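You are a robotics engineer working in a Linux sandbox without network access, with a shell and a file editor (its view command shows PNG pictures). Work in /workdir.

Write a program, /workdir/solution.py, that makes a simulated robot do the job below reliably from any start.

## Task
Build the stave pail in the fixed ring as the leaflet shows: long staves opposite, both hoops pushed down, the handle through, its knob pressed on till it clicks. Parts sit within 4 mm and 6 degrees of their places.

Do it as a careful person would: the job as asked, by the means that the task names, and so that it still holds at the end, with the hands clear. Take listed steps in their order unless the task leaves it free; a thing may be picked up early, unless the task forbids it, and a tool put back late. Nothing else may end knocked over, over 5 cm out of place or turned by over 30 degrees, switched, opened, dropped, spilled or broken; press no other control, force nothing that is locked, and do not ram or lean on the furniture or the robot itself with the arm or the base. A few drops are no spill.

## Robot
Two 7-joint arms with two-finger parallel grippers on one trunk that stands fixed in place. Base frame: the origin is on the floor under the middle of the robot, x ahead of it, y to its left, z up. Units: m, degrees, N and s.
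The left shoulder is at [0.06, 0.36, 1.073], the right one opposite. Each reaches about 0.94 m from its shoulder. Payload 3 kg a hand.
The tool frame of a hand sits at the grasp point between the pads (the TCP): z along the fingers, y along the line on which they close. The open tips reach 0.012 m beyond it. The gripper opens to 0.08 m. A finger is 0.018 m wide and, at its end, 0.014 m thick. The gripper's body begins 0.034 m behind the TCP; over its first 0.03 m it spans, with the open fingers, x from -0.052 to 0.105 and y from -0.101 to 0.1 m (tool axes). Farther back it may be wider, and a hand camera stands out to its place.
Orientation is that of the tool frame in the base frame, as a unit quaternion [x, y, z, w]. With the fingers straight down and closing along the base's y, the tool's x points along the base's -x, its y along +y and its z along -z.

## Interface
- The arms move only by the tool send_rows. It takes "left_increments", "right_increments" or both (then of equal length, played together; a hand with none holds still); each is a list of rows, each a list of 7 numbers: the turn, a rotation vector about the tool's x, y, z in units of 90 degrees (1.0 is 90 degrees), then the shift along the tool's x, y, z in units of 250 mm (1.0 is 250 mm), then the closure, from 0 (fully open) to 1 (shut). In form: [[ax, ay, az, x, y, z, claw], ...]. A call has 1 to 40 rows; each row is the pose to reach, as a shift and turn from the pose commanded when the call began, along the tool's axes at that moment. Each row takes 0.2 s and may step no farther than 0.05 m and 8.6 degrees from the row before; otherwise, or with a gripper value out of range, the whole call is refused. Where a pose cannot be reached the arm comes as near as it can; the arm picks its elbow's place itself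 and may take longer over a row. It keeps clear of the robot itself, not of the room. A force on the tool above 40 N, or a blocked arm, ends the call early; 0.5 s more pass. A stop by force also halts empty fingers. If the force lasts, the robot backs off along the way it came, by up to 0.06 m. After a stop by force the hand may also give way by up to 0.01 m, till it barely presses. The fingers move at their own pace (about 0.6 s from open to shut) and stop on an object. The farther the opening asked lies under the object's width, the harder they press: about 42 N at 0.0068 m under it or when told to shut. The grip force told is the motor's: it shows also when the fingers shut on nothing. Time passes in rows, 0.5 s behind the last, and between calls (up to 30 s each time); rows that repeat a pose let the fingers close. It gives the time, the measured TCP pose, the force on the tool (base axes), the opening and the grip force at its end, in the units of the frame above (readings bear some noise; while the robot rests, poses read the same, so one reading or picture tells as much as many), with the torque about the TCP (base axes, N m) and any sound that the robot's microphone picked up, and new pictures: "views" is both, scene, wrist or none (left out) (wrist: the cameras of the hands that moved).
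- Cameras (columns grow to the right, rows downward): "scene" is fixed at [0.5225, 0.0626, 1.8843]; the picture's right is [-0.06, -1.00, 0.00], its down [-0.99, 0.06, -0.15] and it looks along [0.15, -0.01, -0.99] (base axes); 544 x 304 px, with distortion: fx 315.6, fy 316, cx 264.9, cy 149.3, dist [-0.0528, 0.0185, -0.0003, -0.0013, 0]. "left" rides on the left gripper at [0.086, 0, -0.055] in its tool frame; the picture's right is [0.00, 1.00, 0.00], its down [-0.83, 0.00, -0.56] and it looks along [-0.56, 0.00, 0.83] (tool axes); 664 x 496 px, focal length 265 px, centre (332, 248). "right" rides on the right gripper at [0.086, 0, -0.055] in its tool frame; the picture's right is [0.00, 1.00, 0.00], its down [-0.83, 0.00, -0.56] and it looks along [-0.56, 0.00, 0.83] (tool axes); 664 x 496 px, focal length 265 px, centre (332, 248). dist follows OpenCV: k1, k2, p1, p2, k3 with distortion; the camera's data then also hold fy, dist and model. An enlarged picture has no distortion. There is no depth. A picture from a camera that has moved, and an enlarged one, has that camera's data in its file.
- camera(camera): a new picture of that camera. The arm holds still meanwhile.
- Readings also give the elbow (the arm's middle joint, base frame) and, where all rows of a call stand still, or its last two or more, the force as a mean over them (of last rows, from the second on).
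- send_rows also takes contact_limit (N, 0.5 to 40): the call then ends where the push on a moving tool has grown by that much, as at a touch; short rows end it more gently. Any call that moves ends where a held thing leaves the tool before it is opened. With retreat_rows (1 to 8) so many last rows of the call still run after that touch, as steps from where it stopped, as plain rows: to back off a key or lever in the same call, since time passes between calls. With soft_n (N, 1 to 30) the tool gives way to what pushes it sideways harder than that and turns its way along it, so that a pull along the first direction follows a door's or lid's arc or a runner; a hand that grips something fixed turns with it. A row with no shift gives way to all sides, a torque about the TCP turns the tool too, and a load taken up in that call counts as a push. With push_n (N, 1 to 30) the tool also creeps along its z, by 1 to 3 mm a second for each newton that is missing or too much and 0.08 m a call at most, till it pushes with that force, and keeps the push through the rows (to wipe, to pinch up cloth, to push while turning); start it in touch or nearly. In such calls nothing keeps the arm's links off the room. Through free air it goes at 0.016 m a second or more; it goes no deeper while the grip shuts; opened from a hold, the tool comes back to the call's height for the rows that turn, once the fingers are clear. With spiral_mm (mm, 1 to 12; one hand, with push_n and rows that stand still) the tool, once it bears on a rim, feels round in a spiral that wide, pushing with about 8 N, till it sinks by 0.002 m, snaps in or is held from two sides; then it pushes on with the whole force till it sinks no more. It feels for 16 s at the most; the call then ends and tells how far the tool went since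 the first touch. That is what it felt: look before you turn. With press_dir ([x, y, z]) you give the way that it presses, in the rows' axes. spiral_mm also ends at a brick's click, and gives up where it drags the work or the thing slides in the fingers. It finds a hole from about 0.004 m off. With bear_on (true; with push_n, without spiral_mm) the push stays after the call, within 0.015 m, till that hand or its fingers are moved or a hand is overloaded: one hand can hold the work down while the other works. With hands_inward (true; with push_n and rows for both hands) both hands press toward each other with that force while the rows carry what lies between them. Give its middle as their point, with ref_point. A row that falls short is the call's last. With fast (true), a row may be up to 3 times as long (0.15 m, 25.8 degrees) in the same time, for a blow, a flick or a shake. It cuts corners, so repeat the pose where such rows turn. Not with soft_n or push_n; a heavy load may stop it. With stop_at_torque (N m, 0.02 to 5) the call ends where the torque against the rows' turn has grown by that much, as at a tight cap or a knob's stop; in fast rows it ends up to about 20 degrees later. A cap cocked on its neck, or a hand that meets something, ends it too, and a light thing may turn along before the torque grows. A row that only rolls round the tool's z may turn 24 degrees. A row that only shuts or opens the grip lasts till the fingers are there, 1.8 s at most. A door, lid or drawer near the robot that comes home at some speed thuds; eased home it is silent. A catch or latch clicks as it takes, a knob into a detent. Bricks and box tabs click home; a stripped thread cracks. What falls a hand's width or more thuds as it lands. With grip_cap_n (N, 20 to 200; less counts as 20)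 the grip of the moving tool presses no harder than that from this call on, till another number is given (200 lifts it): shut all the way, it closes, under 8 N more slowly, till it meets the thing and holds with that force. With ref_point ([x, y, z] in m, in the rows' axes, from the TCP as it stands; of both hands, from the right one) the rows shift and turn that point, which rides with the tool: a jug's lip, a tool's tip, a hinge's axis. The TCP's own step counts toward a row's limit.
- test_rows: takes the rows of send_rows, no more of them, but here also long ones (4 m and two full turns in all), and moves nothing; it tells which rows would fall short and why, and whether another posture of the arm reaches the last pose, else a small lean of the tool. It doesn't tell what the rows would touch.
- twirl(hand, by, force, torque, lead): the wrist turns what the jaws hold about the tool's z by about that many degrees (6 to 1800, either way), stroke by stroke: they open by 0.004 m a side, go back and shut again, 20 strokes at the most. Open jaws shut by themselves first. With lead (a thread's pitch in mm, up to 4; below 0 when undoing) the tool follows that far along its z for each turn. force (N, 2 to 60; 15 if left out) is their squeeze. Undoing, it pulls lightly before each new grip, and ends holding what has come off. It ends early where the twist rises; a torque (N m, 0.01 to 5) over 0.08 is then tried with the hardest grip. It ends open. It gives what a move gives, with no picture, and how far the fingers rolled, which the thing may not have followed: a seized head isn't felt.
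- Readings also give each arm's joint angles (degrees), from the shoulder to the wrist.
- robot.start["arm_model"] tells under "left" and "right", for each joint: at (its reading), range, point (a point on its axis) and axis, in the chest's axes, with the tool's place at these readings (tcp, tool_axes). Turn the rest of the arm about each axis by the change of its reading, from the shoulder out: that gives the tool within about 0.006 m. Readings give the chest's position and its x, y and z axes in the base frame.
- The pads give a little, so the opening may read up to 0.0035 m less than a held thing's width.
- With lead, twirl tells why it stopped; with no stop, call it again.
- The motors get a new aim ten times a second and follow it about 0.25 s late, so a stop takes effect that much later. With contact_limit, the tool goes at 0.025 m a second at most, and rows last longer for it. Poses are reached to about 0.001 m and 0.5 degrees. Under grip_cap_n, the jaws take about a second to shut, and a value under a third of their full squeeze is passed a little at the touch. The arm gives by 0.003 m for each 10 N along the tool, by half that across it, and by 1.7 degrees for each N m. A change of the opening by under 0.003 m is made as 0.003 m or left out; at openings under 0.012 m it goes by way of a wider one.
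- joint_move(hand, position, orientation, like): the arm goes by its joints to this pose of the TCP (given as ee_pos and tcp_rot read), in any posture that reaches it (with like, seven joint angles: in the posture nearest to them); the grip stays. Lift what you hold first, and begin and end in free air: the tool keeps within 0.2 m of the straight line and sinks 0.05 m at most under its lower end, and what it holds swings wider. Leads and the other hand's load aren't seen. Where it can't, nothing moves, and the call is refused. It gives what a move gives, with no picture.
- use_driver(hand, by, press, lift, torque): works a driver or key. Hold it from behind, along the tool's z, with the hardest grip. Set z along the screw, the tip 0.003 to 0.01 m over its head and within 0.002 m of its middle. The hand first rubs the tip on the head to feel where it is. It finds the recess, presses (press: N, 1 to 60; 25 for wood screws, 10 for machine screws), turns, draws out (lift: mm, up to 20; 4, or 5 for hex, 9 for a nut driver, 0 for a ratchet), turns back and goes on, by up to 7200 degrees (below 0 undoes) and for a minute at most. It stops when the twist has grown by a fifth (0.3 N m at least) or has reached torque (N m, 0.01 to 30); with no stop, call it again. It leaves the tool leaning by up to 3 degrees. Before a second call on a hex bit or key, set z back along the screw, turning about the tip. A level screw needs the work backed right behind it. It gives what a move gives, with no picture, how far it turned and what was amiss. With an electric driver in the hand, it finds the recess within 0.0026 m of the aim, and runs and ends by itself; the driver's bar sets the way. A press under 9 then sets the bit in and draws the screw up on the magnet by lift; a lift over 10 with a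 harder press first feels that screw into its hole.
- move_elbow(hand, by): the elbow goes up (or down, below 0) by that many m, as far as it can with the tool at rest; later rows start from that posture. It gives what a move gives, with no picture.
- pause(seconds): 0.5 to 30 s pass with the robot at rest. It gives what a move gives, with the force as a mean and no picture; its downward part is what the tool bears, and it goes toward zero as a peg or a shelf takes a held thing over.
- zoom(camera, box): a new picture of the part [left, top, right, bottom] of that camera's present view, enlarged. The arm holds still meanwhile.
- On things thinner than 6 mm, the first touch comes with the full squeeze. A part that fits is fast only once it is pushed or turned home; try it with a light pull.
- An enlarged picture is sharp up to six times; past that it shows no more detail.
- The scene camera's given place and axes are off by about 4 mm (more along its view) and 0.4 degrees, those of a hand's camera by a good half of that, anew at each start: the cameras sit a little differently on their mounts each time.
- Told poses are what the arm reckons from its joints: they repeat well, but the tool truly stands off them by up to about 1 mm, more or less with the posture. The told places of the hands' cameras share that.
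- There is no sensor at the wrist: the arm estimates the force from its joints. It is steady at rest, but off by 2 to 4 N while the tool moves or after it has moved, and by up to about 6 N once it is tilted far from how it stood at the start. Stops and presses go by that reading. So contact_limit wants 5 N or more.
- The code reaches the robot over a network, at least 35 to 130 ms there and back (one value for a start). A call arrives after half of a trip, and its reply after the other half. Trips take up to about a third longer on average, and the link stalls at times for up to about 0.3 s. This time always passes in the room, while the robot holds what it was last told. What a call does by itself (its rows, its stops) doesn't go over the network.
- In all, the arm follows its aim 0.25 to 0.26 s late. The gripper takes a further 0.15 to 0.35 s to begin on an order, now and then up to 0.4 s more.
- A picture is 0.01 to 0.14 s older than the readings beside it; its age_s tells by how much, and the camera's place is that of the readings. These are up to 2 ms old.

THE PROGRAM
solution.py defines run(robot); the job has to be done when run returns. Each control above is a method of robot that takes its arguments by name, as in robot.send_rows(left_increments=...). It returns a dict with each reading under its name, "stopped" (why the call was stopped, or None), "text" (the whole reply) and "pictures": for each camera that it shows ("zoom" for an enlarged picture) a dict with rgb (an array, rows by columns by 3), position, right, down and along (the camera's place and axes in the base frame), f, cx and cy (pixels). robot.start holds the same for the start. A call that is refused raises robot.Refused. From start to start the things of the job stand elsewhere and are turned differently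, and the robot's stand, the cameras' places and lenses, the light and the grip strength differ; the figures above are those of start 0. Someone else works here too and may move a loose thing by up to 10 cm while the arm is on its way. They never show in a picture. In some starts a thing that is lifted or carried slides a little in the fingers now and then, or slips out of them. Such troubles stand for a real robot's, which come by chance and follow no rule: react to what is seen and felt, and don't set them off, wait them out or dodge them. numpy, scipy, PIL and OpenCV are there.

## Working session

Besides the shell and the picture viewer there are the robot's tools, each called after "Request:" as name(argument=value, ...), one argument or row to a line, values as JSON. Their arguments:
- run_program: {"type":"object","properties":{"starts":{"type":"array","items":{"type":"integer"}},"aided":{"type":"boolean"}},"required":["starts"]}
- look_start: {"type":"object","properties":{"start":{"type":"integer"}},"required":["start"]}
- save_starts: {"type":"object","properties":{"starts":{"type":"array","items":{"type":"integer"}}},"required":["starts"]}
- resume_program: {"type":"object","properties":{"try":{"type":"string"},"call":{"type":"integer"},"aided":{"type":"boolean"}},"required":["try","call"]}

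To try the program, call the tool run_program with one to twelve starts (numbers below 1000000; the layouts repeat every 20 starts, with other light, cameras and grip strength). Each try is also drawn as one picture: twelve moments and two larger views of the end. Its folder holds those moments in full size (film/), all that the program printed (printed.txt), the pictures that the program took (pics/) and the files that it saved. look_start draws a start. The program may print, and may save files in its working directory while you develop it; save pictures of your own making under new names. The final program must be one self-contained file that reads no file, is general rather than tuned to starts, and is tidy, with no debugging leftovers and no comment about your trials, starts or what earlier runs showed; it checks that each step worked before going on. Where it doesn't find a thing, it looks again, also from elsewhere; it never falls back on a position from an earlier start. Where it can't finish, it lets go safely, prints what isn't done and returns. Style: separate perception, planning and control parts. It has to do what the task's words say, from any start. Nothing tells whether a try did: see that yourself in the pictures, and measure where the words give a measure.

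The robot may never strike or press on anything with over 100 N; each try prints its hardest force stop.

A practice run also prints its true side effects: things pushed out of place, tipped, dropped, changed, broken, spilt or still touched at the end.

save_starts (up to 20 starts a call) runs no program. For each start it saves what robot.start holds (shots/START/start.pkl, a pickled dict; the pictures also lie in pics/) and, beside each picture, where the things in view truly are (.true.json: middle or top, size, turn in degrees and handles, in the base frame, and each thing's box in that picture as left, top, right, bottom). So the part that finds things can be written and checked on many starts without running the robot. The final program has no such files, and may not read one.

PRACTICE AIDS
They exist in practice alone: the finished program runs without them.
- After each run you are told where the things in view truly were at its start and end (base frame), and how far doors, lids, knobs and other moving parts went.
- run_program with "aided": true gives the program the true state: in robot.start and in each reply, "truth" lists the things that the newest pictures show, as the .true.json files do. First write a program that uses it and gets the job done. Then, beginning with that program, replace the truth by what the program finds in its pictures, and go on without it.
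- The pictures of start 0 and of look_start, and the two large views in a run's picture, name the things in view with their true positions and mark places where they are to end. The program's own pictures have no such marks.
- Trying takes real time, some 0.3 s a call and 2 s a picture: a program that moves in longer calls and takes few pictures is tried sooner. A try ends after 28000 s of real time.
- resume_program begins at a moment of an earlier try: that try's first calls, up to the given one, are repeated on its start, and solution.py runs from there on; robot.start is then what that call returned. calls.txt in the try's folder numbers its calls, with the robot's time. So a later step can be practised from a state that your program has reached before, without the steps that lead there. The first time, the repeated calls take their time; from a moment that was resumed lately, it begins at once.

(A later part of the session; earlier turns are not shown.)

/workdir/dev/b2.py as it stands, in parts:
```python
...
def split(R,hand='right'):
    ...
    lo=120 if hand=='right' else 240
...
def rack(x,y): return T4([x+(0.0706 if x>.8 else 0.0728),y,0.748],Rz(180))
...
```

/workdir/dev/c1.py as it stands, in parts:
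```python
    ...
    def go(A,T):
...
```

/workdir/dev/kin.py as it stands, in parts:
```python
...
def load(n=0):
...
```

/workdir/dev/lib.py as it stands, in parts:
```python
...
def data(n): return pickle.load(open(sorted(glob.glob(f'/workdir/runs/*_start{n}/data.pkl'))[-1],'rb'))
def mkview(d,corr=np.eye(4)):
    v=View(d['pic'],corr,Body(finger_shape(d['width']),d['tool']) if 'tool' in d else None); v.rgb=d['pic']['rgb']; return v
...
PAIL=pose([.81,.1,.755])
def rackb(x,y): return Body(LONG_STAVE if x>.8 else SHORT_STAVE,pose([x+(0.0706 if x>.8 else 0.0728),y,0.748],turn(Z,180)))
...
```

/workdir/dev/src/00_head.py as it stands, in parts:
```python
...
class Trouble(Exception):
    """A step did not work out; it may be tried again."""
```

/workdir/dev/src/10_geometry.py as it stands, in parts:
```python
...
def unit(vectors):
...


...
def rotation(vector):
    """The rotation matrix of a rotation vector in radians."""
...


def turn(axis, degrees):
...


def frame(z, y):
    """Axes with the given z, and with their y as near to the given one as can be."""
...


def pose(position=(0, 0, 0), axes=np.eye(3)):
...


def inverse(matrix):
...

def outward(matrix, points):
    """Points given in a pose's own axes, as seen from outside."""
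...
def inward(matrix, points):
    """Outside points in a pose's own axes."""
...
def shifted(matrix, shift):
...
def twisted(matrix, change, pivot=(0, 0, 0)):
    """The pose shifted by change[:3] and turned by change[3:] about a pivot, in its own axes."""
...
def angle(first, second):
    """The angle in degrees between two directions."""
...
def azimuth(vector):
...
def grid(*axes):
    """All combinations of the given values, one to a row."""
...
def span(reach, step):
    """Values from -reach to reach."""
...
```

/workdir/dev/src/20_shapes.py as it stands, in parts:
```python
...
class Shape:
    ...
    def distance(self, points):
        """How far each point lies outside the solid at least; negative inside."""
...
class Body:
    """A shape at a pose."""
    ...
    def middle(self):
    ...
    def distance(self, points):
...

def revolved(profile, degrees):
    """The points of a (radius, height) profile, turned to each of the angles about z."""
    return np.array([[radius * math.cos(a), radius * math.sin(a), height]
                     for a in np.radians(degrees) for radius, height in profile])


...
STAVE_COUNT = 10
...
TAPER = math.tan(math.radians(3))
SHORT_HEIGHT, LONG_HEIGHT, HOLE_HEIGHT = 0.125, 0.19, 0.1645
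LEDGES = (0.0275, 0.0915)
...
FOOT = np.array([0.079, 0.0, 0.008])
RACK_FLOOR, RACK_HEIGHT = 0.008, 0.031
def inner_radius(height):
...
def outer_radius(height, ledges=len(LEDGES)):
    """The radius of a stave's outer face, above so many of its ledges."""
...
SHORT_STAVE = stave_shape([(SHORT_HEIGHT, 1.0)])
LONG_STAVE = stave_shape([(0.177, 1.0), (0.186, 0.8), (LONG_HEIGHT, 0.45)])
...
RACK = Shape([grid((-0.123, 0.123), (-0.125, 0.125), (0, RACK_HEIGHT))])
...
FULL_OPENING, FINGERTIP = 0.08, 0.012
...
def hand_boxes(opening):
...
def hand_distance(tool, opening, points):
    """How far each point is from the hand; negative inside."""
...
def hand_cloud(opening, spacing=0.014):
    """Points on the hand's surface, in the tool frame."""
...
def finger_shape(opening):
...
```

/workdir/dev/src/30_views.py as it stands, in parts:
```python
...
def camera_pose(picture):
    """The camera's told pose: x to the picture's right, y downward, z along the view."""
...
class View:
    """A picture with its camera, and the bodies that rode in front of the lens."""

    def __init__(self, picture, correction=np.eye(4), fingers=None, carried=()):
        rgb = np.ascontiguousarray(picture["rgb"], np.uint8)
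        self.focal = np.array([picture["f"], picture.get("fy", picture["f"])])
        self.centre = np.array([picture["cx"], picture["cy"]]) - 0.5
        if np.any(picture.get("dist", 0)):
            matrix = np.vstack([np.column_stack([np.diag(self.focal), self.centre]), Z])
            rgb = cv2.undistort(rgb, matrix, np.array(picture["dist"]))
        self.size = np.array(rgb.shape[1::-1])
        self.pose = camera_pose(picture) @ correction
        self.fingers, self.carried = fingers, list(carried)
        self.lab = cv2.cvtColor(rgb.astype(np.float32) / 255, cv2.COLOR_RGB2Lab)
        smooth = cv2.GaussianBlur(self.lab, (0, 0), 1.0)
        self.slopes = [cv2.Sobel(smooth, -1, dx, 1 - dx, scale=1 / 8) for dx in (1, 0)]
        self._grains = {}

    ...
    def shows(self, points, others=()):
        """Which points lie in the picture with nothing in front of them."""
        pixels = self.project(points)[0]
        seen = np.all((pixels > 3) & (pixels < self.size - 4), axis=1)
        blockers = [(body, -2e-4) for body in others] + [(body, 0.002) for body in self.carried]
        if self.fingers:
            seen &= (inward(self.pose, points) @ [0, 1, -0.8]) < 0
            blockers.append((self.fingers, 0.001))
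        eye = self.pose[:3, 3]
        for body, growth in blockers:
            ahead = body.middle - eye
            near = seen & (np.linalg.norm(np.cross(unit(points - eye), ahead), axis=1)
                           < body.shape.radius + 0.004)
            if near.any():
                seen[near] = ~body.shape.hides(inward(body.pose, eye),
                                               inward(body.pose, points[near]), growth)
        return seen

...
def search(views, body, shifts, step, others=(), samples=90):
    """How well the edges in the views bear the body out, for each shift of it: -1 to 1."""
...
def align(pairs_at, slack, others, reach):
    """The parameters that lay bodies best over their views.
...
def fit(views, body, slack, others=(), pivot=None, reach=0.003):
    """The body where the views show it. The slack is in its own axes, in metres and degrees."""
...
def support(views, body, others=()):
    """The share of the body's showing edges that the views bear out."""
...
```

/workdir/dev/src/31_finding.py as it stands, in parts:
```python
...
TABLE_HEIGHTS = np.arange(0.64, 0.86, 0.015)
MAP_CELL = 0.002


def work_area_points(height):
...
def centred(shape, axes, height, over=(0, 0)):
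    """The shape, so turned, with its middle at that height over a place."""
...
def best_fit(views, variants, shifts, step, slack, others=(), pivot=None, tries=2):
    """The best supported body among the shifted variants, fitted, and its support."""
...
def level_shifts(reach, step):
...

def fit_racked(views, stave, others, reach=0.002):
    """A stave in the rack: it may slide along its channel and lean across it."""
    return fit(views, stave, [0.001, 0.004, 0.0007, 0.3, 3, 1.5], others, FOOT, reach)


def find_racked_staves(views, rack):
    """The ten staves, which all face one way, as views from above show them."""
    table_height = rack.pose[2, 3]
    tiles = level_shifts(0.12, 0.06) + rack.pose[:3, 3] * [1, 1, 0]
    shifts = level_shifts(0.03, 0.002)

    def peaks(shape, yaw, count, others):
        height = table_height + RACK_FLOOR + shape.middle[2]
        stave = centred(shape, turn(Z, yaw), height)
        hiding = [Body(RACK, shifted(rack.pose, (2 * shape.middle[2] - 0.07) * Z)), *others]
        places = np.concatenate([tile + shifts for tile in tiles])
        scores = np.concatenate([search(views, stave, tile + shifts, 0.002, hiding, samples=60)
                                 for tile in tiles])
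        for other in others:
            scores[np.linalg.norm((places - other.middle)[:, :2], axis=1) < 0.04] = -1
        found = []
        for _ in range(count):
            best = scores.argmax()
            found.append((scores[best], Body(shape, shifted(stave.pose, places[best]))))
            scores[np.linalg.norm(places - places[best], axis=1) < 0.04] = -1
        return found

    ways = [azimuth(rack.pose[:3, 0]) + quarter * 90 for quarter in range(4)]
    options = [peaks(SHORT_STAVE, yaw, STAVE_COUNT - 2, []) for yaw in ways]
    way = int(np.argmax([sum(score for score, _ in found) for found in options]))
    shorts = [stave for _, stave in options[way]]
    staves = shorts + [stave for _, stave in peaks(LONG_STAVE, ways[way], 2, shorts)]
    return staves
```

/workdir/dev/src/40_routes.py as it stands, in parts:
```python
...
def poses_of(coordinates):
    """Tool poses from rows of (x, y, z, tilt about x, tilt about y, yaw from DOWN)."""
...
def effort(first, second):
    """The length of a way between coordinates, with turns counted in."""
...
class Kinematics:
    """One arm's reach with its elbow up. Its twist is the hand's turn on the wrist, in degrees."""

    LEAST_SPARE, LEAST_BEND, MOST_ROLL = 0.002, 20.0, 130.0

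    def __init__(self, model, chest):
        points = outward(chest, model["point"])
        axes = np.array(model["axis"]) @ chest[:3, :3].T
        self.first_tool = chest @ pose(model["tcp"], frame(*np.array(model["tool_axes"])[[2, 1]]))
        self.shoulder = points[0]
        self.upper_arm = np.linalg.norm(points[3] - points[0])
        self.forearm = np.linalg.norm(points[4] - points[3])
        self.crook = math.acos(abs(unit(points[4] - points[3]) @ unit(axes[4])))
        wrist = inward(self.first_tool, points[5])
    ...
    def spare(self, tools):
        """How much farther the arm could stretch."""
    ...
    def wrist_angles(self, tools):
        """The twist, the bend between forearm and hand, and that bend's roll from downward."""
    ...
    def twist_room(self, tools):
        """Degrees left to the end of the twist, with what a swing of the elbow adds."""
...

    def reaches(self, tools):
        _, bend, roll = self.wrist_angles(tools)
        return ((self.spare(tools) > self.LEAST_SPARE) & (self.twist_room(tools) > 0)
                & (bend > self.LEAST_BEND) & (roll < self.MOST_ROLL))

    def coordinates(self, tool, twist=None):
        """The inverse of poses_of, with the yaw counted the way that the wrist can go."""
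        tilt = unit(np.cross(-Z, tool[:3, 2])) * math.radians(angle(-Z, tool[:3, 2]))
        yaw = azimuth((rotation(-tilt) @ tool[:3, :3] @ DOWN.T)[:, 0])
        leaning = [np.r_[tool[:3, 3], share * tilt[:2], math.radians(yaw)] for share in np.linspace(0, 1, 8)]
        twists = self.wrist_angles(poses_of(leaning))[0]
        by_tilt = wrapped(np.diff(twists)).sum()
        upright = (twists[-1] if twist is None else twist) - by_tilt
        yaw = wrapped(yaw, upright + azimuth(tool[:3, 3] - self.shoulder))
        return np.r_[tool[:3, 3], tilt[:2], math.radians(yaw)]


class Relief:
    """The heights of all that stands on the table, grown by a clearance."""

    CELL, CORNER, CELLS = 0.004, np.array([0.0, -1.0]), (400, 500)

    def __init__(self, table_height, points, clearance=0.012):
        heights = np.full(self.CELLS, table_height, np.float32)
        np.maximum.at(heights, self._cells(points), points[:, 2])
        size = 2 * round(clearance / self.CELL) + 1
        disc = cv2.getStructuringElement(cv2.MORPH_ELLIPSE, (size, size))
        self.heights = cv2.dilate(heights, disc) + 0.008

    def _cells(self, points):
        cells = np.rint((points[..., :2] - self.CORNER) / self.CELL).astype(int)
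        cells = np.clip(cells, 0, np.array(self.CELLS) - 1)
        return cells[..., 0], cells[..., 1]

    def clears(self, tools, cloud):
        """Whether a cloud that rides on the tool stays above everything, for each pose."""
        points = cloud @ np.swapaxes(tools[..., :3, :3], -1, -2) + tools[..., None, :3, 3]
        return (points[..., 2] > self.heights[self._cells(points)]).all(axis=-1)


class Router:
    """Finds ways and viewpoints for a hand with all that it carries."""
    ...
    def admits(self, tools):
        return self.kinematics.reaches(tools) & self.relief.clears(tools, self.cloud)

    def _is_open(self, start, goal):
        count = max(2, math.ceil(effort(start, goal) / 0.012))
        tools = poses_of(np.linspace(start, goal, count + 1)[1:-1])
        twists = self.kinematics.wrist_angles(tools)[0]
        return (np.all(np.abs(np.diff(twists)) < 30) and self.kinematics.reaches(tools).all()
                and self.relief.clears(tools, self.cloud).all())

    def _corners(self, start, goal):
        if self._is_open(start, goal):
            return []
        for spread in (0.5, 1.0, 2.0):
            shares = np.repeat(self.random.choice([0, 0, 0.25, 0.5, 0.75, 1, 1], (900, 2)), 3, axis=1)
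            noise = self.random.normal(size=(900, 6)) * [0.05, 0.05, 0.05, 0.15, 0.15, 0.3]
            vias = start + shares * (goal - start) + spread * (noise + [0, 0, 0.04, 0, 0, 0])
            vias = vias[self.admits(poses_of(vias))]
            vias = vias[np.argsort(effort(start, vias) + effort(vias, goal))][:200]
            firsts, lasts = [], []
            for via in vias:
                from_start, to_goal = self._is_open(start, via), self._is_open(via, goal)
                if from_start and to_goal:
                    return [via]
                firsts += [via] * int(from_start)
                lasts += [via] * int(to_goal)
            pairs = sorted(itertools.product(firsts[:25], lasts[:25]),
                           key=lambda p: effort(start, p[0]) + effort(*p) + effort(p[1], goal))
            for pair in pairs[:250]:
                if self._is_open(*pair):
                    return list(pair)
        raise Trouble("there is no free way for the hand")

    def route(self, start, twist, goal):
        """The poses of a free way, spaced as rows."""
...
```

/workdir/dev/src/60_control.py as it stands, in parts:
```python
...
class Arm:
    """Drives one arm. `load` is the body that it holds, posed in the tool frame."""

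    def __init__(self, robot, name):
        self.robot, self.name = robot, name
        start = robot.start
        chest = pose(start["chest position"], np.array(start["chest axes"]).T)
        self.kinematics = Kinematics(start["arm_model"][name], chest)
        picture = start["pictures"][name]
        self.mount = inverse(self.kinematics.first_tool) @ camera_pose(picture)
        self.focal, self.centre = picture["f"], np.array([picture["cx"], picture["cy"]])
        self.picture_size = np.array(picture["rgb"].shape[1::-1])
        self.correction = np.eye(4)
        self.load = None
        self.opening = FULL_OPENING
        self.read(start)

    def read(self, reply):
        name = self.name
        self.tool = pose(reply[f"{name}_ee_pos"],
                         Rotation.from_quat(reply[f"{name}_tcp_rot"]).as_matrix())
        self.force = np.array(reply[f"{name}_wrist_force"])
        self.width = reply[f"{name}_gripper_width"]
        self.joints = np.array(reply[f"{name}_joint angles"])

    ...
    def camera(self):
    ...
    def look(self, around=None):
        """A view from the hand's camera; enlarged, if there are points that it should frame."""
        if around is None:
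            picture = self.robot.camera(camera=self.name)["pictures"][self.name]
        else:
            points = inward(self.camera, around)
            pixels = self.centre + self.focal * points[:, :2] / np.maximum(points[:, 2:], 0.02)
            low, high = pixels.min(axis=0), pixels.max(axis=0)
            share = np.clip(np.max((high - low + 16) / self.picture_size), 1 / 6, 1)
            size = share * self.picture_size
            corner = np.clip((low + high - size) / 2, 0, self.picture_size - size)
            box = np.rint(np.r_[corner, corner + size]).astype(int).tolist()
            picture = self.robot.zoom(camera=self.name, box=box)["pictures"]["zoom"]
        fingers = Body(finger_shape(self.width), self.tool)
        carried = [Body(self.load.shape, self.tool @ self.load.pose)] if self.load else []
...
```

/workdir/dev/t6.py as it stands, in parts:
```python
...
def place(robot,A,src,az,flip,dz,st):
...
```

View /workdir/pics/m.png

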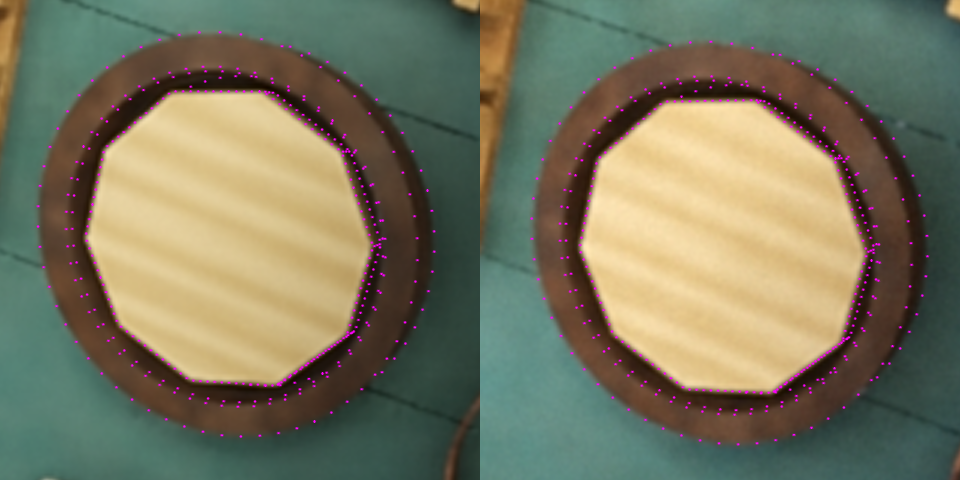

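```bash
cd /workdir/dev/src && python3 - <<'EOF'
p='31_finding.py'; s=open(p).read()
a=s.index('def fit_racked(')
s=s[:a]+'''def find_racked_staves(views, rack):
    """The ten staves, which all face one way, as views from above show them."""
    tiles = level_shifts(0.12, 0.06) + rack.pose[:3, 3] * [1, 1, 0]
    shifts = level_shifts(0.03, 0.002)
    places = (tiles[:, None] + shifts).reshape(-1, 3)

    def peaks(shape, yaw, count, others):
        stave = centred(shape, turn(Z, yaw), rack.pose[2, 3] + RACK_FLOOR + shape.middle[2])
        all_but_the_tops = Body(RACK, shifted(rack.pose, (2 * shape.middle[2] - 0.07) * Z))
        scores = np.concatenate([search(views, stave, tile + shifts, 0.002, [all_but_the_tops, *others], 60)
                                 for tile in tiles])
        found, total = list(others), 0.0
        while len(found) < len(others) + count:
            for other in found:
                scores[np.linalg.norm((places - other.middle)[:, :2], axis=1) < 0.04] = -1
            found.append(Body(shape, shifted(stave.pose, places[scores.argmax()])))
            total += scores.max()
        return total, yaw, found

    _, yaw, shorts = max((peaks(SHORT_STAVE, azimuth(rack.pose[:3, 0]) + way, STAVE_COUNT - 2, [])
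                          for way in (0, 90, 180, 270)), key=lambda option: option[0])
    staves = peaks(LONG_STAVE, yaw, 2, shorts)[2]
    for stave in staves:
        others = [rack, *all_but(staves, stave)]
        stave.pose = fit(views, stave, [0.003, 0.003, 0.0003, 0, 0, 2], others).pose
        if support(views, stave, others) < LEAST_SUPPORT:
            raise Trouble("the staves in the rack cannot all be made out")
    return staves


def leaning(place, lean, sway=0.0, shift=(0, 0, 0)):
    """A stave's pose, leaning outward and swaying sideways about its foot by so many degrees."""
    return twisted(place, np.r_[shift, np.radians([sway, lean, 0])], FOOT)


def stance(stave, place):
    """The stave's lean and sway in degrees, and the shift of its foot, as against a place."""
    relative = inverse(place) @ stave.pose
    up = relative[:3, 2]
    return (math.degrees(math.atan2(up[0], up[2])), math.degrees(math.atan2(-up[1], up[2])),
            outward(relative, FOOT) - FOOT)


def refind_racked(views, shape, place, others, reach):
    """A stave within reach of its place in the rack, where it may slide and lean; or None."""
    variants = [Body(shape, leaning(place, lean)) for lean in np.arange(-14, 12, 1.0)]
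    shifts = span(reach, 0.002)[:, None] * place[:3, 1]
    stave, share = best_fit(views, variants, shifts, 0.002, [0.0007, 0.003, 0.0005, 0.3, 2, 2], others, FOOT)
    return stave if share > LEAST_SUPPORT else None


def refind_seated(views, shape, place, others):
    """A stave at its place in the ring, even if it leans or stands high; or None."""
    variants = [Body(shape, leaning(place, lean, sway))
                for lean in np.arange(-18, 18.1, 1.0) for sway in (-2, 0, 2)]
    shifts = grid([0], span(0.004, 0.002), [0, 0.004, 0.008, 0.012, 0.016]) @ place[:3, :3].T
    stave, share = best_fit(views, variants, shifts, 0.002, [0.001, 0.002, 0.002, 1, 2, 2], others, FOOT, 4)
    return stave if share > LEAST_SUPPORT else None


def refind_held(views, tool, load, others):
    """The held body's pose in the tool frame, after it may have slid between the pads; or None."""
    held = Body(load.shape, tool @ load.pose)
    axes, pivot = load.pose[:3, :3], inward(load.pose, np.zeros(3))

    def slid(change):
        return Body(load.shape, twisted(tool, change) @ load.pose)

    def refined(start):
        slack = np.r_[0.002, 0.0005, 0.003, np.radians([0.7, 2, 1.5])]
        body = slid(start + align(lambda change: [(view, slid(start + change)) for view in views],
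                                  slack, others, 0.003))
        return support(views, body, others), body

    shifts = grid(span(0.008, 0.002), span(0.002, 0.001), span(0.012, 0.002))
    rough = []
    for swing in np.radians(span(12, 1.5)):
        scores = search(views, slid(np.r_[0, 0, 0, 0, swing, 0]), shifts @ tool[:3, :3].T, 0.002, others)
        rough.append((scores.max(), np.r_[shifts[scores.argmax()], 0, swing, 0]))
    share, body = refined(np.zeros(6))
    for _, start in sorted(rough, key=lambda item: -item[0])[:3]:
        other_share, other_body = refined(start)
        if other_share > share + 0.04:
            share, body = other_share, other_body
    return Body(load.shape, inverse(tool) @ body.pose) if share > LEAST_SUPPORT else None


'''
s=s.replace('''    held = Body(load.shape, tool @ load.pose)
    axes, pivot = load.pose[:3, :3], inward(load.pose, np.zeros(3))

''','')
s=s.replace("MAP_CELL = 0.002\n","MAP_CELL = 0.002\nLEAST_SUPPORT = 0.3\n")
open(p,'w').write(s)

p='20_shapes.py'; s=open(p).read()
s=s.replace('''def revolved(''','''def all_but(bodies, *left_out):
    return [body for body in bodies if body not in left_out]


def revolved(''')
open(p,'w').write(s)

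p='30_views.py'; s=open(p).read()
s=s.replace("def __init__(self, picture, correction=np.eye(4), fingers=None, carried=()):","def __init__(self, picture, camera, fingers=None):")
s=s.replace('"""A picture with its camera, and the bodies that rode in front of the lens."""','"""A picture with its camera\'s pose, and the fingers in front of the lens if there are any."""')
s=s.replace('''        self.pose = camera_pose(picture) @ correction
        self.fingers, self.carried = fingers, list(carried)
''','''        self.pose, self.fingers = camera, fingers
''')
s=s.replace(" + [(body, 0.002) for body in self.carried]","")
open(p,'w').write(s)

p='40_routes.py'; s=open(p).read()
s=s.replace('''    """The heights of all that stands on the table, grown by a clearance."""''','''    """The heights of all that stands above a floor, grown by a clearance."""''')
s=s.replace("def __init__(self, table_height, points, clearance=0.012):","def __init__(self, floor, points, clearance=0.012):").replace("self.CELLS, table_height, np","self.CELLS, floor, np")
s=s.replace('''        for spread in (0.5, 1.0, 2.0):
''','''        lifted = grid([0], [0], np.arange(0.02, 0.25, 0.02), [0], [0], [0])
        for spread in (0.5, 1.0, 2.0):
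''')
s=s.replace('''            vias = vias[self.admits(poses_of(vias))]
            vias = vias[np.argsort(effort(start, vias) + effort(vias, goal))][:200]
''','''            vias = vias[self.admits(poses_of(vias))]
            vias = vias[np.argsort(effort(start, vias) + effort(vias, goal))][:200]
            vias = sorted([*vias, *(via for via in np.r_[start + lifted, goal + lifted]
                                    if self.admits(poses_of(via))[0])],
                          key=lambda via: effort(start, via) + effort(via, goal))
''')
open(p,'w').write(s)

p='60_control.py'; s=open(p).read()
s=s.replace('''    """Drives one arm. `load` is the body that it holds, posed in the tool frame."""
''','''    """Drives one arm. `load` is the body that it holds, posed in the tool frame.

    `bias` and `correction` make up for the errors in the told poses of the arm and its camera.
    """
''')
s=s.replace("        self.correction = np.eye(4)\n","        self.bias, self.correction = np.zeros(3), np.eye(4)\n")
s=s.replace('''pose(reply[f"{name}_ee_pos"],''','''pose(reply[f"{name}_ee_pos"] + self.bias,''')
a=s.index('        fingers = Body(')
s=s[:a]+'''        camera = shifted(camera_pose(picture), self.bias) @ self.correction
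        return View(picture, camera, Body(finger_shape(self.width), self.tool))

    def calibrate(self, bias, correction):
        self.tool = shifted(self.tool, bias - self.bias)
        self.kinematics.shoulder = self.kinematics.shoulder + bias - self.bias
        self.bias, self.correction = bias, correction

    def relax(self):
        """Brings an elbow that has wandered back up; the tool has to be in free air."""
        if abs(self.joints[2]) > 15:
            upright = self.joints * [0.5, 1, 0, 1, 0, 1, 1]
            self.read(self.robot.joint_move(
                hand=self.name, position=(self.tool[:3, 3] - self.bias).tolist(), like=upright.tolist(),
                orientation=Rotation.from_matrix(self.tool[:3, :3]).as_quat().tolist()))


'''
open(p,'w').write(s)
EOF
cat > 41_staves.py <<'EOF'
# ======================================================================================
# Planning: grips on the staves, and their ways into the ring
# ======================================================================================

STAVE_UP, STAVE_OUT = unit([-TAPER, 0, 1]), unit([1, 0, TAPER])
GROOVE_AIM = 0.0008
FACE_OPENING, EDGE_OPENING, LET_GO_OPENING = 0.028, 0.072, 0.018


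def mid_wall(height):
    return (inner_radius(height) + outer_radius(height)) / 2


def face_grip(side, slant=0.0, offset=0.0, depth=0.012):
    """The tool in a short stave's frame, with the pads on its faces and the tips so deep."""
    height = SHORT_HEIGHT - depth + FINGERTIP
    return pose([mid_wall(height), offset, height], frame(turn(STAVE_OUT, slant) @ -STAVE_UP, side * STAVE_OUT))


def edge_grip(side, slant):
    """The tool in a long stave's frame, with the pads on its edges beside the hole."""
    return pose([mid_wall(HOLE_HEIGHT) + 0.001, 0, HOLE_HEIGHT + 0.003],
                frame(turn(Y, slant) @ -STAVE_UP, side * Y))


def shortfall(values, wanted):
    return np.maximum(wanted - np.asarray(values), 0)


class Surroundings:
    """The bodies round a place of work, for measuring the gaps to them."""

    def __init__(self, bodies):
        self.bodies = list(bodies)
        self.cloud = np.concatenate([np.zeros((1, 3)), *(body.cloud for body in self.bodies)])

    def hand_gap(self, tool, opening):
        high = self.cloud[:, 2] > tool[2, 3] - 0.09
        return hand_distance(tool, opening, self.cloud[high]).min(initial=1.0)

    def gap(self, body):
        cloud = body.cloud
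        near = [other for other in self.bodies if np.linalg.norm((other.middle - body.middle)[:2]) < 0.075]
        return min((min(other.distance(cloud).min(), body.distance(other.cloud).min()) for other in near),
                   default=1.0)


@dataclass
class Seating:
    """A way to bring a stave home: the grip, and how the stave stands when it is let go."""
    cost: float
    grip: np.ndarray
    lean: float = 0.0
    sway: float = 0.0
    rise: float = 0.002


def strain(kinematics, tool):
    """How far a pose is from being reached with ease, as a length."""
    return (shortfall(kinematics.spare(tool), 0.005)
            + 0.0003 * shortfall(kinematics.twist_room(tool), 3.0))


def plan_long_seating(kinematics, source, place, racked, seated):
    """The least slanted grip that reaches both the stave in the rack and its place."""
    def seating(side, slant):
        grip = edge_grip(side, slant)
        cost = 1e-4 * slant
        for end, surroundings in ((source, racked), (place, seated)):
            tools = np.array([shifted(end, rise * Z) @ grip for rise in (0, 0.06)])
            cost += (shortfall(kinematics.spare(tools), 0.015).sum() + 10 * strain(kinematics, tools).sum()
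                     + (~kinematics.reaches(tools)).sum()
                     + 5 * shortfall(surroundings.hand_gap(tools[0], EDGE_OPENING), 0.008))
        return Seating(cost, grip)

    return min((seating(side, slant) for side in (-1, 1) for slant in range(0, 80, 4)),
               key=lambda option: option.cost)


def plan_short_seating(kinematics, source, place, seated):
    """The grip, and the least lean at letting go, that keep the hand clear and within reach."""
    def unpack(side, values):
        lean, sway, slant, offset, rise = values
        return Seating(0.0, face_grip(side, slant, offset / 1000), lean, sway, rise / 1000)

    def faults(values, side):
        plan = unpack(side, values)
        stave = Body(SHORT_STAVE, leaning(place, plan.lean, plan.sway, (GROOVE_AIM, 0, plan.rise)))
        tool = stave.pose @ plan.grip
        return 1000 * np.r_[shortfall(seated.hand_gap(tool, LET_GO_OPENING), 0.007),
                            3 * shortfall(seated.gap(stave), 0.0002),
                            10 * strain(kinematics, tool),
                            10 * strain(kinematics, shifted(source, 0.06 * Z) @ plan.grip),
                            (values - [0, 0, 0, 0, 4]) * [3.5e-4, 5e-4, 7e-5, 1e-4, 2e-4]]

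    options = []
    for side, lean, slant in itertools.product((-1, 1), (0, -8), (-15, 0, 15)):
        start = np.array([lean, 0, slant, 0, 6.0])
        if np.sum(faults(start, side) ** 2) < 400 ** 2:
            result = least_squares(faults, start, args=(side,), diff_step=None, max_nfev=25,
                                   bounds=([-15, -15, -35, -12, 4], [15, 15, 35, 12, 9]),
                                   x_scale=[1, 1, 3, 3, 2])
            options.append(unpack(side, result.x))
            options[-1].cost = result.cost
    return min(options, key=lambda option: option.cost, default=Seating(math.inf, np.eye(4)))


def plan_descent(router, load, place, plan, seated):
    """Tool poses from free air down to where the held stave is let go."""
    grip = inverse(load.pose)

    def stave_at(values, rise):
        out, aside, lean, sway = values
        return Body(load.shape, leaning(place, lean, sway, (out / 1000, aside / 1000, rise)))

    def faults(values, rise, below):
        stave = stave_at(values, rise)
        tool = stave.pose @ grip
        wanted = np.interp(rise, [0.012, 0.03, 0.06], [0.0002, 0.002, 0.005])
        in_groove = np.interp(rise, [0.016, 0.03], [3, 0.03])
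        return np.r_[1500 * shortfall(seated.hand_gap(tool, LET_GO_OPENING), 0.007),
                     2500 * shortfall(seated.gap(stave), wanted),
                     10000 * strain(router.kinematics, tool),
                     (values - below) * [0.15, 0.15, 0.25, 0.25],
                     (values[:2] - last[:2]) * in_groove, 0.05 * values[2:]]

    last = values = np.array([1000 * GROOVE_AIM, 0, plan.lean, plan.sway])
    tools = [stave_at(last, plan.rise).pose @ grip]
    for rise in np.r_[np.arange(plan.rise + 0.008, 0.036, 0.008), np.arange(0.045, 0.26, 0.015)]:
        values = least_squares(faults, values, args=(rise, values), max_nfev=25, x_scale=[2, 2, 1, 1]).x
        tools.append(stave_at(values, rise).pose @ grip)
        if rise > 0.04 and router.admits(shifted(tools[-1], -0.003 * Z)):
            return tools[::-1]
    raise Trouble("there is no way down to the stave's place")


def plan_nudge(kinematics, place, axes, seated, outward_push=True, opening=0.024):
    """The tool pose at which one fingertip has pushed a leaning short stave upright."""
    way = 1 if outward_push else -1
    side = -way * np.sign(axes[:, 1] @ place[:3, 0])
    height = SHORT_HEIGHT - 0.007
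    radius = inner_radius(height) - 0.002 if outward_push else outer_radius(height) + 0.002

    def tool_at(values):
        turned = rotation(np.radians(values[:3])) @ axes
        corners = np.array([[x, side * opening / 2, FINGERTIP] for x in (-0.009, 0.009)]) @ turned.T
        foremost = abs((corners[0] - corners[1]) @ place[:3, 0]) / 2
        return pose(outward(place, [radius - way * foremost, values[3] / 1000, height]) - corners.mean(axis=0),
                    turned)

    def faults(values):
        tool = tool_at(values)
        return 1000 * np.r_[shortfall(seated.hand_gap(tool, opening), 0.007),
                            10 * strain(kinematics, tool), values * [7e-5, 7e-5, 7e-5, 1e-4]]

    results = [least_squares(faults, [0, 0, yaw, 0], max_nfev=25, bounds=([-23, -23, -26, -12], [23, 23, 26, 12]))
               for yaw in (-17, 0, 17)]
    return tool_at(min(results, key=lambda result: result.cost).x)


EOF
cd /workdir; sed -i "s/def mkview(d,corr=np.eye(4)):/def mkview(d,corr=np.eye(4)):\n    corr=d['cam'] if 'cam' in d else camera_pose(d['pic'])@corr/" dev/lib.py
cat > /tmp/d.py <<'EOF'
exec(open('/workdir/dev/lib.py').read())
D=data(3); K={h:Kinematics(D['start']['arm_model'][h],pose(D['start']['chest position'])) for h in('left','right')}
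st=[rackb(*t['centre'][:2]) for t in D['truth'] if 'stave' in t['name']]
longs=[s for s in st if s.shape is LONG_STAVE]; shorts=all_but(st,*longs)
def slot(a): return PAIL@pose(axes=turn(Z,a))
seated=[]
def descr(h,plan,src,pl,shape,racked):
    S=Surroundings(seated); load=Body(shape,inverse(plan.grip)); t=time.time()
    rt=Router(K[h],Relief(.771,Surroundings(seated+racked).cloud),np.r_[hand_cloud(.01),load.cloud])
    ts=plan_descent(rt,load,pl,plan,S); T=np.array(ts); sts=[Body(shape,x@load.pose) for x in ts]
    print('    rungs',len(ts),'spare',(K[h].spare(T).min()*1e3).round(1),'room',K[h].twist_room(T).min().round(),'hand %.1f'%(min(S.hand_gap(x,.018) for x in ts)*1e3),'gap',np.array([S.gap(b)*1e3 for b in sts[::-1][:6]]).round(1),'top',np.r_[stance(sts[0],pl)[:2],stance(sts[0],pl)[2]*1e3].round(),end=' ')
    P=shifted(src,.06*Z)@plan.grip; r=rt.route(P,K[h].wrist_angles(P)[0],ts[0]); print('route',len(r),'%.1fs'%(time.time()-t))
for az in(-90,90):
    o=[(plan_long_seating(K[h],s.pose,slot(az),Surroundings(all_but(st,s)),Surroundings(seated)),h,s) for h in K for s in longs]
    plan,h,s=min(o,key=lambda x:x[0].cost); print(az,h,s.middle,np.array([x[0].cost for x in o])*1e3,angle(plan.grip[:3,2],-STAVE_UP),plan.grip[1,1])
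    longs.remove(s); st.remove(s); descr(h,plan,s.pose,slot(az),LONG_STAVE,st); seated.append(Body(LONG_STAVE,slot(az)))
cradle=rackb(.649,-.097)
for az in(-54,-18,18,54,234,126,198,162):
    o=[]
    for h,src in(('left',cradle),('right',rackb(.649,-.18))):
        t=time.time(); p=plan_short_seating(K[h],src.pose,slot(az),Surroundings(seated)); o.append((p.cost,h,p,src))
        print(az,h,'cost %.1f lean %.1f sway %.1f rise %.1f side %.0f slant %.1f off %.1f'%(p.cost,p.lean,p.sway,p.rise*1e3,p.grip[0,1],np.degrees(np.arcsin(p.grip[1,2])),p.grip[1,3]*1e3),'%.1fs'%(time.time()-t))
    _,h,p,src=min(o,key=lambda x:x[0]); descr(h,p,src.pose,slot(az),SHORT_STAVE,[s for s in shorts if np.linalg.norm(s.middle-src.middle)>.01]); seated.append(Body(SHORT_STAVE,slot(az)))
EOF
python3 /tmp/d.py
```

```text
-90 right [ 0.85 -0.1   0.84] [8562.19 4489.28 2005.2    18.85] 40.00000000000001 -1.0
    rungs 6 spare 7.7 room 125.0 hand 1000.0 gap [1000. 1000. 1000. 1000. 1000. 1000.] top [ 0. -0.  1.  0. 45.] route 19 0.1s
90 left [ 0.85 -0.26  0.84] [4037.45 4890.04] 76.0 -1.0
    rungs 6 spare 52.1 room 98.0 hand 113.6 gap [1000. 1000. 1000. 1000. 1000. 1000.] top [ 0. -0.  1.  0. 45.] Traceback (most recent call last):
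  File "/tmp/d.py", line 16, in <module>
    longs.remove(s); st.remove(s); descr(h,plan,s.pose,slot(az),LONG_STAVE,st); seated.append(Body(LONG_STAVE,slot(az)))
                                   ~~~~~^^^^^^^^^^^^^^^^^^^^^^^^^^^^^^^^^^^^^^
  File "/tmp/d.py", line 12, in descr
    P=shifted(src,.06*Z)@plan.grip; r=rt.route(P,K[h].wrist_angles(P)[0],ts[0]); print('route',len(r),'%.1fs'%(time.time()-t))
                                      ~~~~~~~~^^^^^^^^^^^^^^^^^^^^^^^^^^^^^^^^^
  File "<string>", line 903, in route
  File "<string>", line 898, in _corners
Trouble: there is no free way for the hand
```

```bash
cd /workdir; cat > /tmp/e.py <<'EOF'
exec(open('/tmp/d.py').read().split('for az in(-90')[0])
for h,s,az,side,psis in(('right',rackb(.854,-.263),-90,-1,(24,28,32,36,40,44)),('left',rackb(.854,-.097),90,1,(48,56,60,64,68,72)),('left',rackb(.854,-.097),90,-1,(56,68))):
  for psi in psis:
    G=edge_grip(side,psi); T=np.array([shifted(e,r*Z)@G for e in(s.pose,slot(az)) for r in(0,.06)]); k=K[h]
    print(h,side,psi,(k.spare(T)*1e3).round(),*[a.round() for a in k.wrist_angles(T)],'%.1f'%(1e3*Surroundings([b for b in st if np.linalg.norm(b.middle-s.middle)>.01]).hand_gap(T[0],.072)))
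EOF
python3 /tmp/e.py; grep -h "^\[" runs/010_start1/printed.txt | head -5
```

```text
right -1 24 [ 72.  68.  -9. -14.] [-10. -10.  71.  70.] [34. 40. 73. 77.] [ 5.  4. 20. 20.] 49.3
right -1 28 [82. 80. -4. -9.] [-12. -11.  73.  71.] [28. 33. 71. 76.] [ 6.  6. 24. 24.] 42.6
right -1 32 [92. 91.  1. -3.] [-14. -13.  75.  73.] [21. 27. 69. 74.] [ 9.  8. 29. 28.] 34.6
right -1 36 [101. 101.   5.   2.] [-17. -15.  80.  76.] [15. 21. 64. 71.] [14. 11. 34. 32.] 27.1
right -1 40 [108. 110.   9.   6.] [-18. -18.  84.  80.] [ 9. 14. 62. 67.] [25. 16. 39. 38.] 20.8
right -1 44 [115. 117.  12.  11.] [ -5. -17.  88.  84.] [ 6.  9. 61. 65.] [69. 30. 44. 43.] 16.8
left 1 48 [-7. -5. 56. 54.] [-127. -130.   72.   76.] [40. 44. 65. 69.] [36. 33. 51. 49.] 38.3
left 1 56 [ 1.  5. 56. 56.] [-118. -121.   67.   72.] [33. 34. 69. 72.] [50. 50. 59. 57.] 28.7
left 1 60 [ 4.  9. 56. 57.] [-113. -115.   65.   69.] [30. 31. 71. 73.] [63. 60. 62. 61.] 24.1
left 1 64 [ 6. 12. 55. 57.] [-107. -110.   64.   68.] [28. 29. 73. 75.] [74. 71. 66. 65.] 19.5
left 1 68 [ 8. 14. 55. 57.] [-101. -106.   62.   66.] [28. 29. 75. 77.] [85. 82. 70. 68.] 14.8
left 1 72 [ 9. 16. 53. 57.] [ -94. -102.   60.   64.] [29. 30. 78. 79.] [95. 93. 73. 72.] 10.5
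left -1 56 [ 1.  5. 56. 56.] [  62.   59. -113. -108.] [33. 34. 69. 72.] [50. 50. 59. 57.] 2.8
left -1 68 [ 8. 14. 55. 57.] [  79.   74. -118. -114.] [28. 29. 75. 77.] [85. 82. 70. 68.] 3.4
[ 0.9 -0.2  1.2]
[ 38.3  76.1 -20.3  38.2 -56.3  23.1 -92.4] 0.0425
[2.1 0.3 1.9] [-5.8 54.2 12.9 68.7 59.6 70.4 63.3]
```

```bash
cd /workdir; python3 - <<'EOF'
p='dev/src/40_routes.py'; s=open(p).read()
s=s.replace('''    LEAST_SPARE, LEAST_BEND, MOST_ROLL = 0.002, 20.0, 130.0

''','')
a=s.index('    def reaches('); b=s.index('    def coordinates(')
s=s[:a]+'''    def ease(self, tools):
        """Above zero where the arm is neither stretched, twisted to its end nor straight at the wrist."""
        _, bend, roll = self.wrist_angles(tools)
        return np.min([(self.spare(tools) - 0.002) / 0.002, self.twist_room(tools) / 3,
                       (bend - 20) / 20, (130 - roll) / 20], axis=0)

'''+s[b:]
s=s.replace("return self.kinematics.reaches(tools) & self.relief","return (self.kinematics.ease(tools) > 0) & self.relief")
s=s.replace('''        tools = poses_of(np.linspace(start, goal, count + 1)[1:-1])
        twists = self.kinematics.wrist_angles(tools)[0]
        return (np.all(np.abs(np.diff(twists)) < 30) and self.kinematics.reaches(tools).all()
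                and self.relief.clears(tools, self.cloud).all())
''','''        tools = poses_of(np.linspace(start, goal, count + 1))
        ease, twists = self.kinematics.ease(tools), self.kinematics.wrist_angles(tools)[0]
        return (ease.min() >= min(0, ease[0], ease[-1]) and np.abs(np.diff(twists)).max() < 30
                and self.relief.clears(tools[1:-1], self.cloud).all())
''')
open(p,'w').write(s)
p='dev/src/41_staves.py'; s=open(p).read()
s=s.replace('''            cost += (shortfall(kinematics.spare(tools), 0.015).sum() + 10 * strain(kinematics, tools).sum()
                     + (~kinematics.reaches(tools)).sum()
''','''            cost += (shortfall(kinematics.spare(tools), 0.012).sum() + 10 * strain(kinematics, tools).sum()
                     + 0.02 * shortfall(kinematics.ease(tools), 0).sum()
''').replace("range(0, 80, 4)","range(0, 80, 2)")
open(p,'w').write(s)
s=open('/tmp/d.py').read()
s=s.replace("for h in K for s in longs]","for h in K for s in [min(longs,key=lambda b:b.middle[1])]]")
open('/tmp/d.py','w').write(s)
EOF
python3 /tmp/d.py
```

```text
-90 right [ 0.85 -0.26  0.84] [8536.8    29.05] 40.00000000000001 -1.0
    rungs 6 spare 7.7 room 125.0 hand 1000.0 gap [1000. 1000. 1000. 1000. 1000. 1000.] top [ 0. -0.  1.  0. 45.] route 20 2.4s
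90 left [ 0.85 -0.1   0.84] [  10.02 6154.58] 74.0 1.0
    rungs 6 spare 52.9 room 67.0 hand 113.4 gap [1000. 1000. 1000. 1000. 1000. 1000.] top [-0.  0.  1. -0. 45.] route 49 1.1s
-54 left cost 22.0 lean -7.0 sway -1.7 rise 8.9 side -1 slant 9.9 off 9.1 1.2s
-54 right cost 332.6 lean 1.2 sway 1.2 rise 7.3 side -1 slant 27.3 off 2.9 0.6s
    rungs 15 spare 5.0 room 57.0 hand 1.1 gap [ 0.1 -0.3  0.4  0.7  3.4  5. ] top [-10.   4.   3.   6. 195.] route 22 1.1s
-18 left cost 5.9 lean -9.2 sway -2.3 rise 4.1 side 1 slant 0.9 off 1.5 1.0s
-18 right cost inf lean 0.0 sway 0.0 rise 2.0 side 0 slant 0.0 off 0.0 0.0s
    rungs 12 spare 5.0 room 116.0 hand 7.0 gap [0.1 0.2 0.9 1.8 3.5 5. ] top [-11.  -3.  -0.   4. 150.] route 28 1.2s
18 left cost 3.8 lean -6.7 sway -2.4 rise 5.3 side 1 slant 1.5 off 7.3 1.4s
18 right cost inf lean 0.0 sway 0.0 rise 2.0 side 0 slant 0.0 off 0.0 0.0s
    rungs 12 spare 5.0 room 153.0 hand 6.9 gap [0.8 0.8 1.  1.9 3.5 5. ] top [ -8.  -4.   0.   4. 150.] route 23 0.7s
54 left cost 43.9 lean -1.7 sway -0.1 rise 8.8 side 1 slant -2.0 off 0.2 2.0s
54 right cost inf lean 0.0 sway 0.0 rise 2.0 side 0 slant 0.0 off 0.0 0.0s
    rungs 14 spare 4.9 room 136.0 hand -1.1 gap [-0.5 -1.3 -0.6 -0.6 -0.1  4.8] top [ -4.  -5.   8.  -3. 180.] route 19 1.8s
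234 left cost 0.2 lean 0.0 sway 0.4 rise 4.0 side 1 slant 6.1 off -3.0 2.4s
234 right cost 0.5 lean 1.6 sway 0.3 rise 4.0 side 1 slant 10.4 off -1.4 0.9s
    rungs 15 spare 27.4 room 23.0 hand 7.0 gap [0.8 0.8 0.9 1.8 3.5 5. ] top [ -0.   0.   2.  -4. 195.] route 41 0.8s
126 left cost 0.2 lean 0.0 sway -0.4 rise 4.0 side -1 slant -6.1 off 3.0 3.0s
126 right cost 1.3 lean 1.3 sway -0.7 rise 4.2 side -1 slant -21.3 off 3.2 1.0s
    rungs 15 spare 46.4 room 95.0 hand 7.0 gap [0.8 0.8 0.9 1.8 3.5 5. ] top [ -0.  -0.   2.   4. 195.] route 8 0.7s
198 left cost 0.0 lean -0.0 sway 0.0 rise 4.0 side -1 slant 0.0 off 0.0 3.4s
198 right cost 0.6 lean 2.4 sway -0.3 rise 4.0 side -1 slant -8.7 off 1.2 1.6s
    rungs 12 spare 41.7 room 168.0 hand 8.0 gap [0.7 0.7 0.9 1.8 3.5 5. ] top [  0.   0.   2.  -4. 150.] route 6 0.6s
162 left cost 0.0 lean -0.0 sway 0.0 rise 4.0 side -1 slant 0.0 off 0.0 3.2s
162 right cost 0.5 lean 0.7 sway -0.4 rise 4.0 side 1 slant -12.9 off 1.9 1.0s
    rungs 12 spare 49.9 room 130.0 hand 12.0 gap [0.7 0.7 0.7 0.7 0.7 0.7] top [  0.   0.   1.   0. 150.] route 7 0.8s
```

```bash
cd /workdir; python3 - <<'EOF'
p='dev/src/41_staves.py'; s=open(p).read()
a=s.index('class Surroundings'); b=s.index('@dataclass\nclass Seating')
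s=s[:a]+'''class Surroundings:
    """The bodies round a stave's place, for measuring the gaps to them point by point."""

    def __init__(self, bodies, place):
        middle = outward(place, SHORT_STAVE.middle)
        self.neighbours = [(body, body.cloud) for body in bodies
                           if np.linalg.norm((body.middle - middle)[:2]) < 0.06]
        cloud = np.concatenate([np.zeros((0, 3)), *(body.cloud for body in bodies)])
        self.tops = cloud[cloud[:, 2] > place[2, 3] + LEDGES[1]]

    def hand_gaps(self, tool, opening):
        return hand_distance(tool, opening, self.tops)

    def gaps(self, stave):
        own = stave.cloud
        return np.concatenate([[1.0], *(np.r_[body.distance(own), stave.distance(cloud)]
                                        for body, cloud in self.neighbours)])


'''+s[b:]
s=s.replace("5 * shortfall(surroundings.hand_gap(tools[0], EDGE_OPENING), 0.008))","shortfall(surroundings.hand_gaps(tools[0], EDGE_OPENING), 0.012).sum())")
s=s.replace("np.r_[shortfall(seated.hand_gap(tool, LET_GO_OPENING), 0.007),\n                            3 * shortfall(seated.gap(stave), 0.0002),","np.r_[0.4 * shortfall(seated.hand_gaps(tool, LET_GO_OPENING), 0.007),\n                            shortfall(seated.gaps(stave), 0.0002),")
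s=s.replace("1500 * shortfall(seated.hand_gap(tool","500 * shortfall(seated.hand_gaps(tool").replace("2500 * shortfall(seated.gap(stave)","400 * shortfall(seated.gaps(stave)")
s=s.replace("np.r_[shortfall(seated.hand_gap(tool, opening), 0.007),","np.r_[0.4 * shortfall(seated.hand_gaps(tool, opening), 0.007),")
s=s.replace("diff_step=None, max_nfev=25","max_nfev=40")
open(p,'w').write(s)
s=open('/tmp/d.py').read()
s=s.replace("S=Surroundings(seated)","S=Surroundings(seated,pl)").replace("Surroundings(seated+racked).cloud","np.concatenate([b.cloud for b in seated+racked])").replace("S.hand_gap(x,.018)","S.hand_gaps(x,.018).min(initial=1)").replace("S.gap(b)","S.gaps(b).min()").replace("Surroundings(all_but(st,s))","Surroundings(all_but(st,s),s.pose)").replace("Surroundings(seated))","Surroundings(seated,slot(az)))")
s=s.replace("for az in(-54,-18,18,54,234,126,198,162)","for az in eval(sys.argv[1])").replace("print(az,h,'cost","if p.cost<100: print(az,h,'cost")
open('/tmp/d.py','w').write(s)
EOF
python3 /tmp/d.py "(-54,-18,18,54)" | tail -n +5 & python3 /tmp/d.py "(-54,54,-18,18)" > /tmp/o2; wait; echo; tail -n +7 /tmp/o2
```

```text
-54 left cost 39.2 lean -7.6 sway -1.9 rise 9.0 side -1 slant 7.7 off 5.4 1.1s
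    rungs 16 spare 5.0 room 57.0 hand 0.6 gap [ 0.1 -0.3  0.1  1.6  2.7  4.7] top [ -9.   4.  -2.   7. 210.] route 20 0.7s
-18 left cost 5.9 lean -9.2 sway -2.2 rise 4.1 side 1 slant 1.0 off 1.7 0.6s
    rungs 12 spare 5.0 room 116.0 hand 6.9 gap [0.  0.2 0.9 1.7 3.5 5. ] top [-11.  -3.  -0.   4. 150.] route 28 1.1s
18 left cost 3.8 lean -6.7 sway -2.4 rise 5.1 side 1 slant 1.5 off 7.1 1.3s
    rungs 12 spare 5.0 room 153.0 hand 6.7 gap [0.8 0.8 0.8 1.8 3.4 4.9] top [ -8.  -4.   0.   4. 150.] route 23 0.6s
54 left cost 29.8 lean -1.6 sway -0.0 rise 9.0 side 1 slant -5.1 off -10.5 1.8s
    rungs 15 spare 5.0 room 137.0 hand 2.5 gap [-0.4 -0.4  0.   2.1  3.3  4.8] top [ -1.  -5.   8.   1. 195.] route 19 1.3s

54 left cost 21.4 lean -4.9 sway 0.8 rise 9.0 side 1 slant -3.3 off -6.1 1.5s
    rungs 15 spare 5.0 room 134.0 hand 2.4 gap [-0.3 -0.4  0.3  2.   3.2  4.8] top [ -5.  -5.   2.  -5. 195.] route 19 1.0s
-18 left cost 5.9 lean -9.2 sway -2.2 rise 4.1 side 1 slant 1.0 off 1.7 0.7s
    rungs 12 spare 5.0 room 116.0 hand 6.9 gap [0.  0.2 0.9 1.7 3.5 5. ] top [-11.  -3.  -0.   4. 150.] route 28 1.2s
18 left cost 27.7 lean -1.1 sway -0.9 rise 8.1 side -1 slant -16.9 off 0.9 1.6s
    rungs 11 spare 5.0 room 2.0 hand 1.6 gap [-1.1 -1.3 -0.5  1.7  3.3  4.8] top [ -4.  -3.  10.  -1. 135.] route 31 2.2s
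```

```bash
cd /workdir; cat > /tmp/e.py <<'EOF'
exec(open('/tmp/d.py').read().split('for az in(-90')[0])
def parts(T,w,P):
    b=hand_boxes(w); be=np.abs(inward(T,P)[:,None]-b.mean(1))-(b[:,1]-b[:,0])/2
    return (np.linalg.norm(np.maximum(be,0),axis=2)+np.minimum(be.max(2),0)).min(0)*1e3
seated[:]=[Body(LONG_STAVE,slot(a)) for a in(90,-90)]
for az,more in((-54,[]),(54,[-54,-18,18])):
    seated+= [Body(SHORT_STAVE,slot(a)) for a in more]
    S=Surroundings(seated,slot(az)); p=plan_short_seating(K['left'],rackb(.649,-.097).pose,slot(az),S)
    load=Body(SHORT_STAVE,inverse(p.grip)); rt=Router(K['left'],Relief(.771,np.concatenate([b.cloud for b in seated])),np.r_[hand_cloud(.01),load.cloud])
    print('pick spare',K['left'].spare(shifted(rackb(.649,-.097).pose,.06*Z)@p.grip))
    for T in plan_descent(rt,load,slot(az),p,S)[::-1][:5]: print(parts(T,.018,S.tops).round(1),np.r_[stance(Body(SHORT_STAVE,T@load.pose),slot(az))[:2]],K['left'].spare(T).round(4))
EOF
python3 /tmp/e.py
```

```text
pick spare 0.05986814026511689
[ 0.6  0.7 13.3 44.6 10.6  3.6 35.6 27.5 26.5 26.3 20.  17.4 15.1] [-7.56 -1.92] 0.005
[ 2.7  4.6 20.4 44.4 12.6 11.1 43.1 25.6 24.5 24.3 18.7 15.9 13.4] [-7.18 -1.22] 0.005
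[ 4.4  9.9 27.5 46.  16.1 18.3 50.3 24.2 23.  22.6 18.3 15.4 13. ] [-6.99 -0.39] 0.005
[ 6.4 16.3 33.9 48.  17.9 24.7 56.7 23.5 21.7 21.1 19.  15.6 14.1] [-6.31  1.69] 0.005
[ 6.3 27.6 45.  54.5 23.1 35.2 67.5 24.3 22.7 22.4 20.2 18.  18. ] [-5.82  2.98] 0.005
pick spare 0.040244355620651096
[ 7.2  2.5 14.7 46.2 11.3  6.4 37.7  6.5 19.  19.1  5.3 17.9 18. ] [-1.64 -0.04] 0.005
[ 7.1  6.9 22.6 46.7 14.  14.7 45.7 10.6 21.3 19.1  6.6 18.2 16.1] [-0.76 -0.47] 0.005
[ 7.7 12.7 30.4 48.3 17.9 23.2 53.6 18.5 22.1 20.5 13.8 17.2 15. ] [-0.05 -1.  ] 0.005
[ 9.  19.4 37.9 49.8 24.  31.7 61.2 26.4 24.3 23.5 18.5 15.8 14.7] [ 0.04 -1.4 ] 0.005
[16.3 30.7 49.5 54.8 32.2 43.9 72.8 28.3 27.1 27.7 17.6 15.9 16.5] [ 0.11 -1.82] 0.005
```

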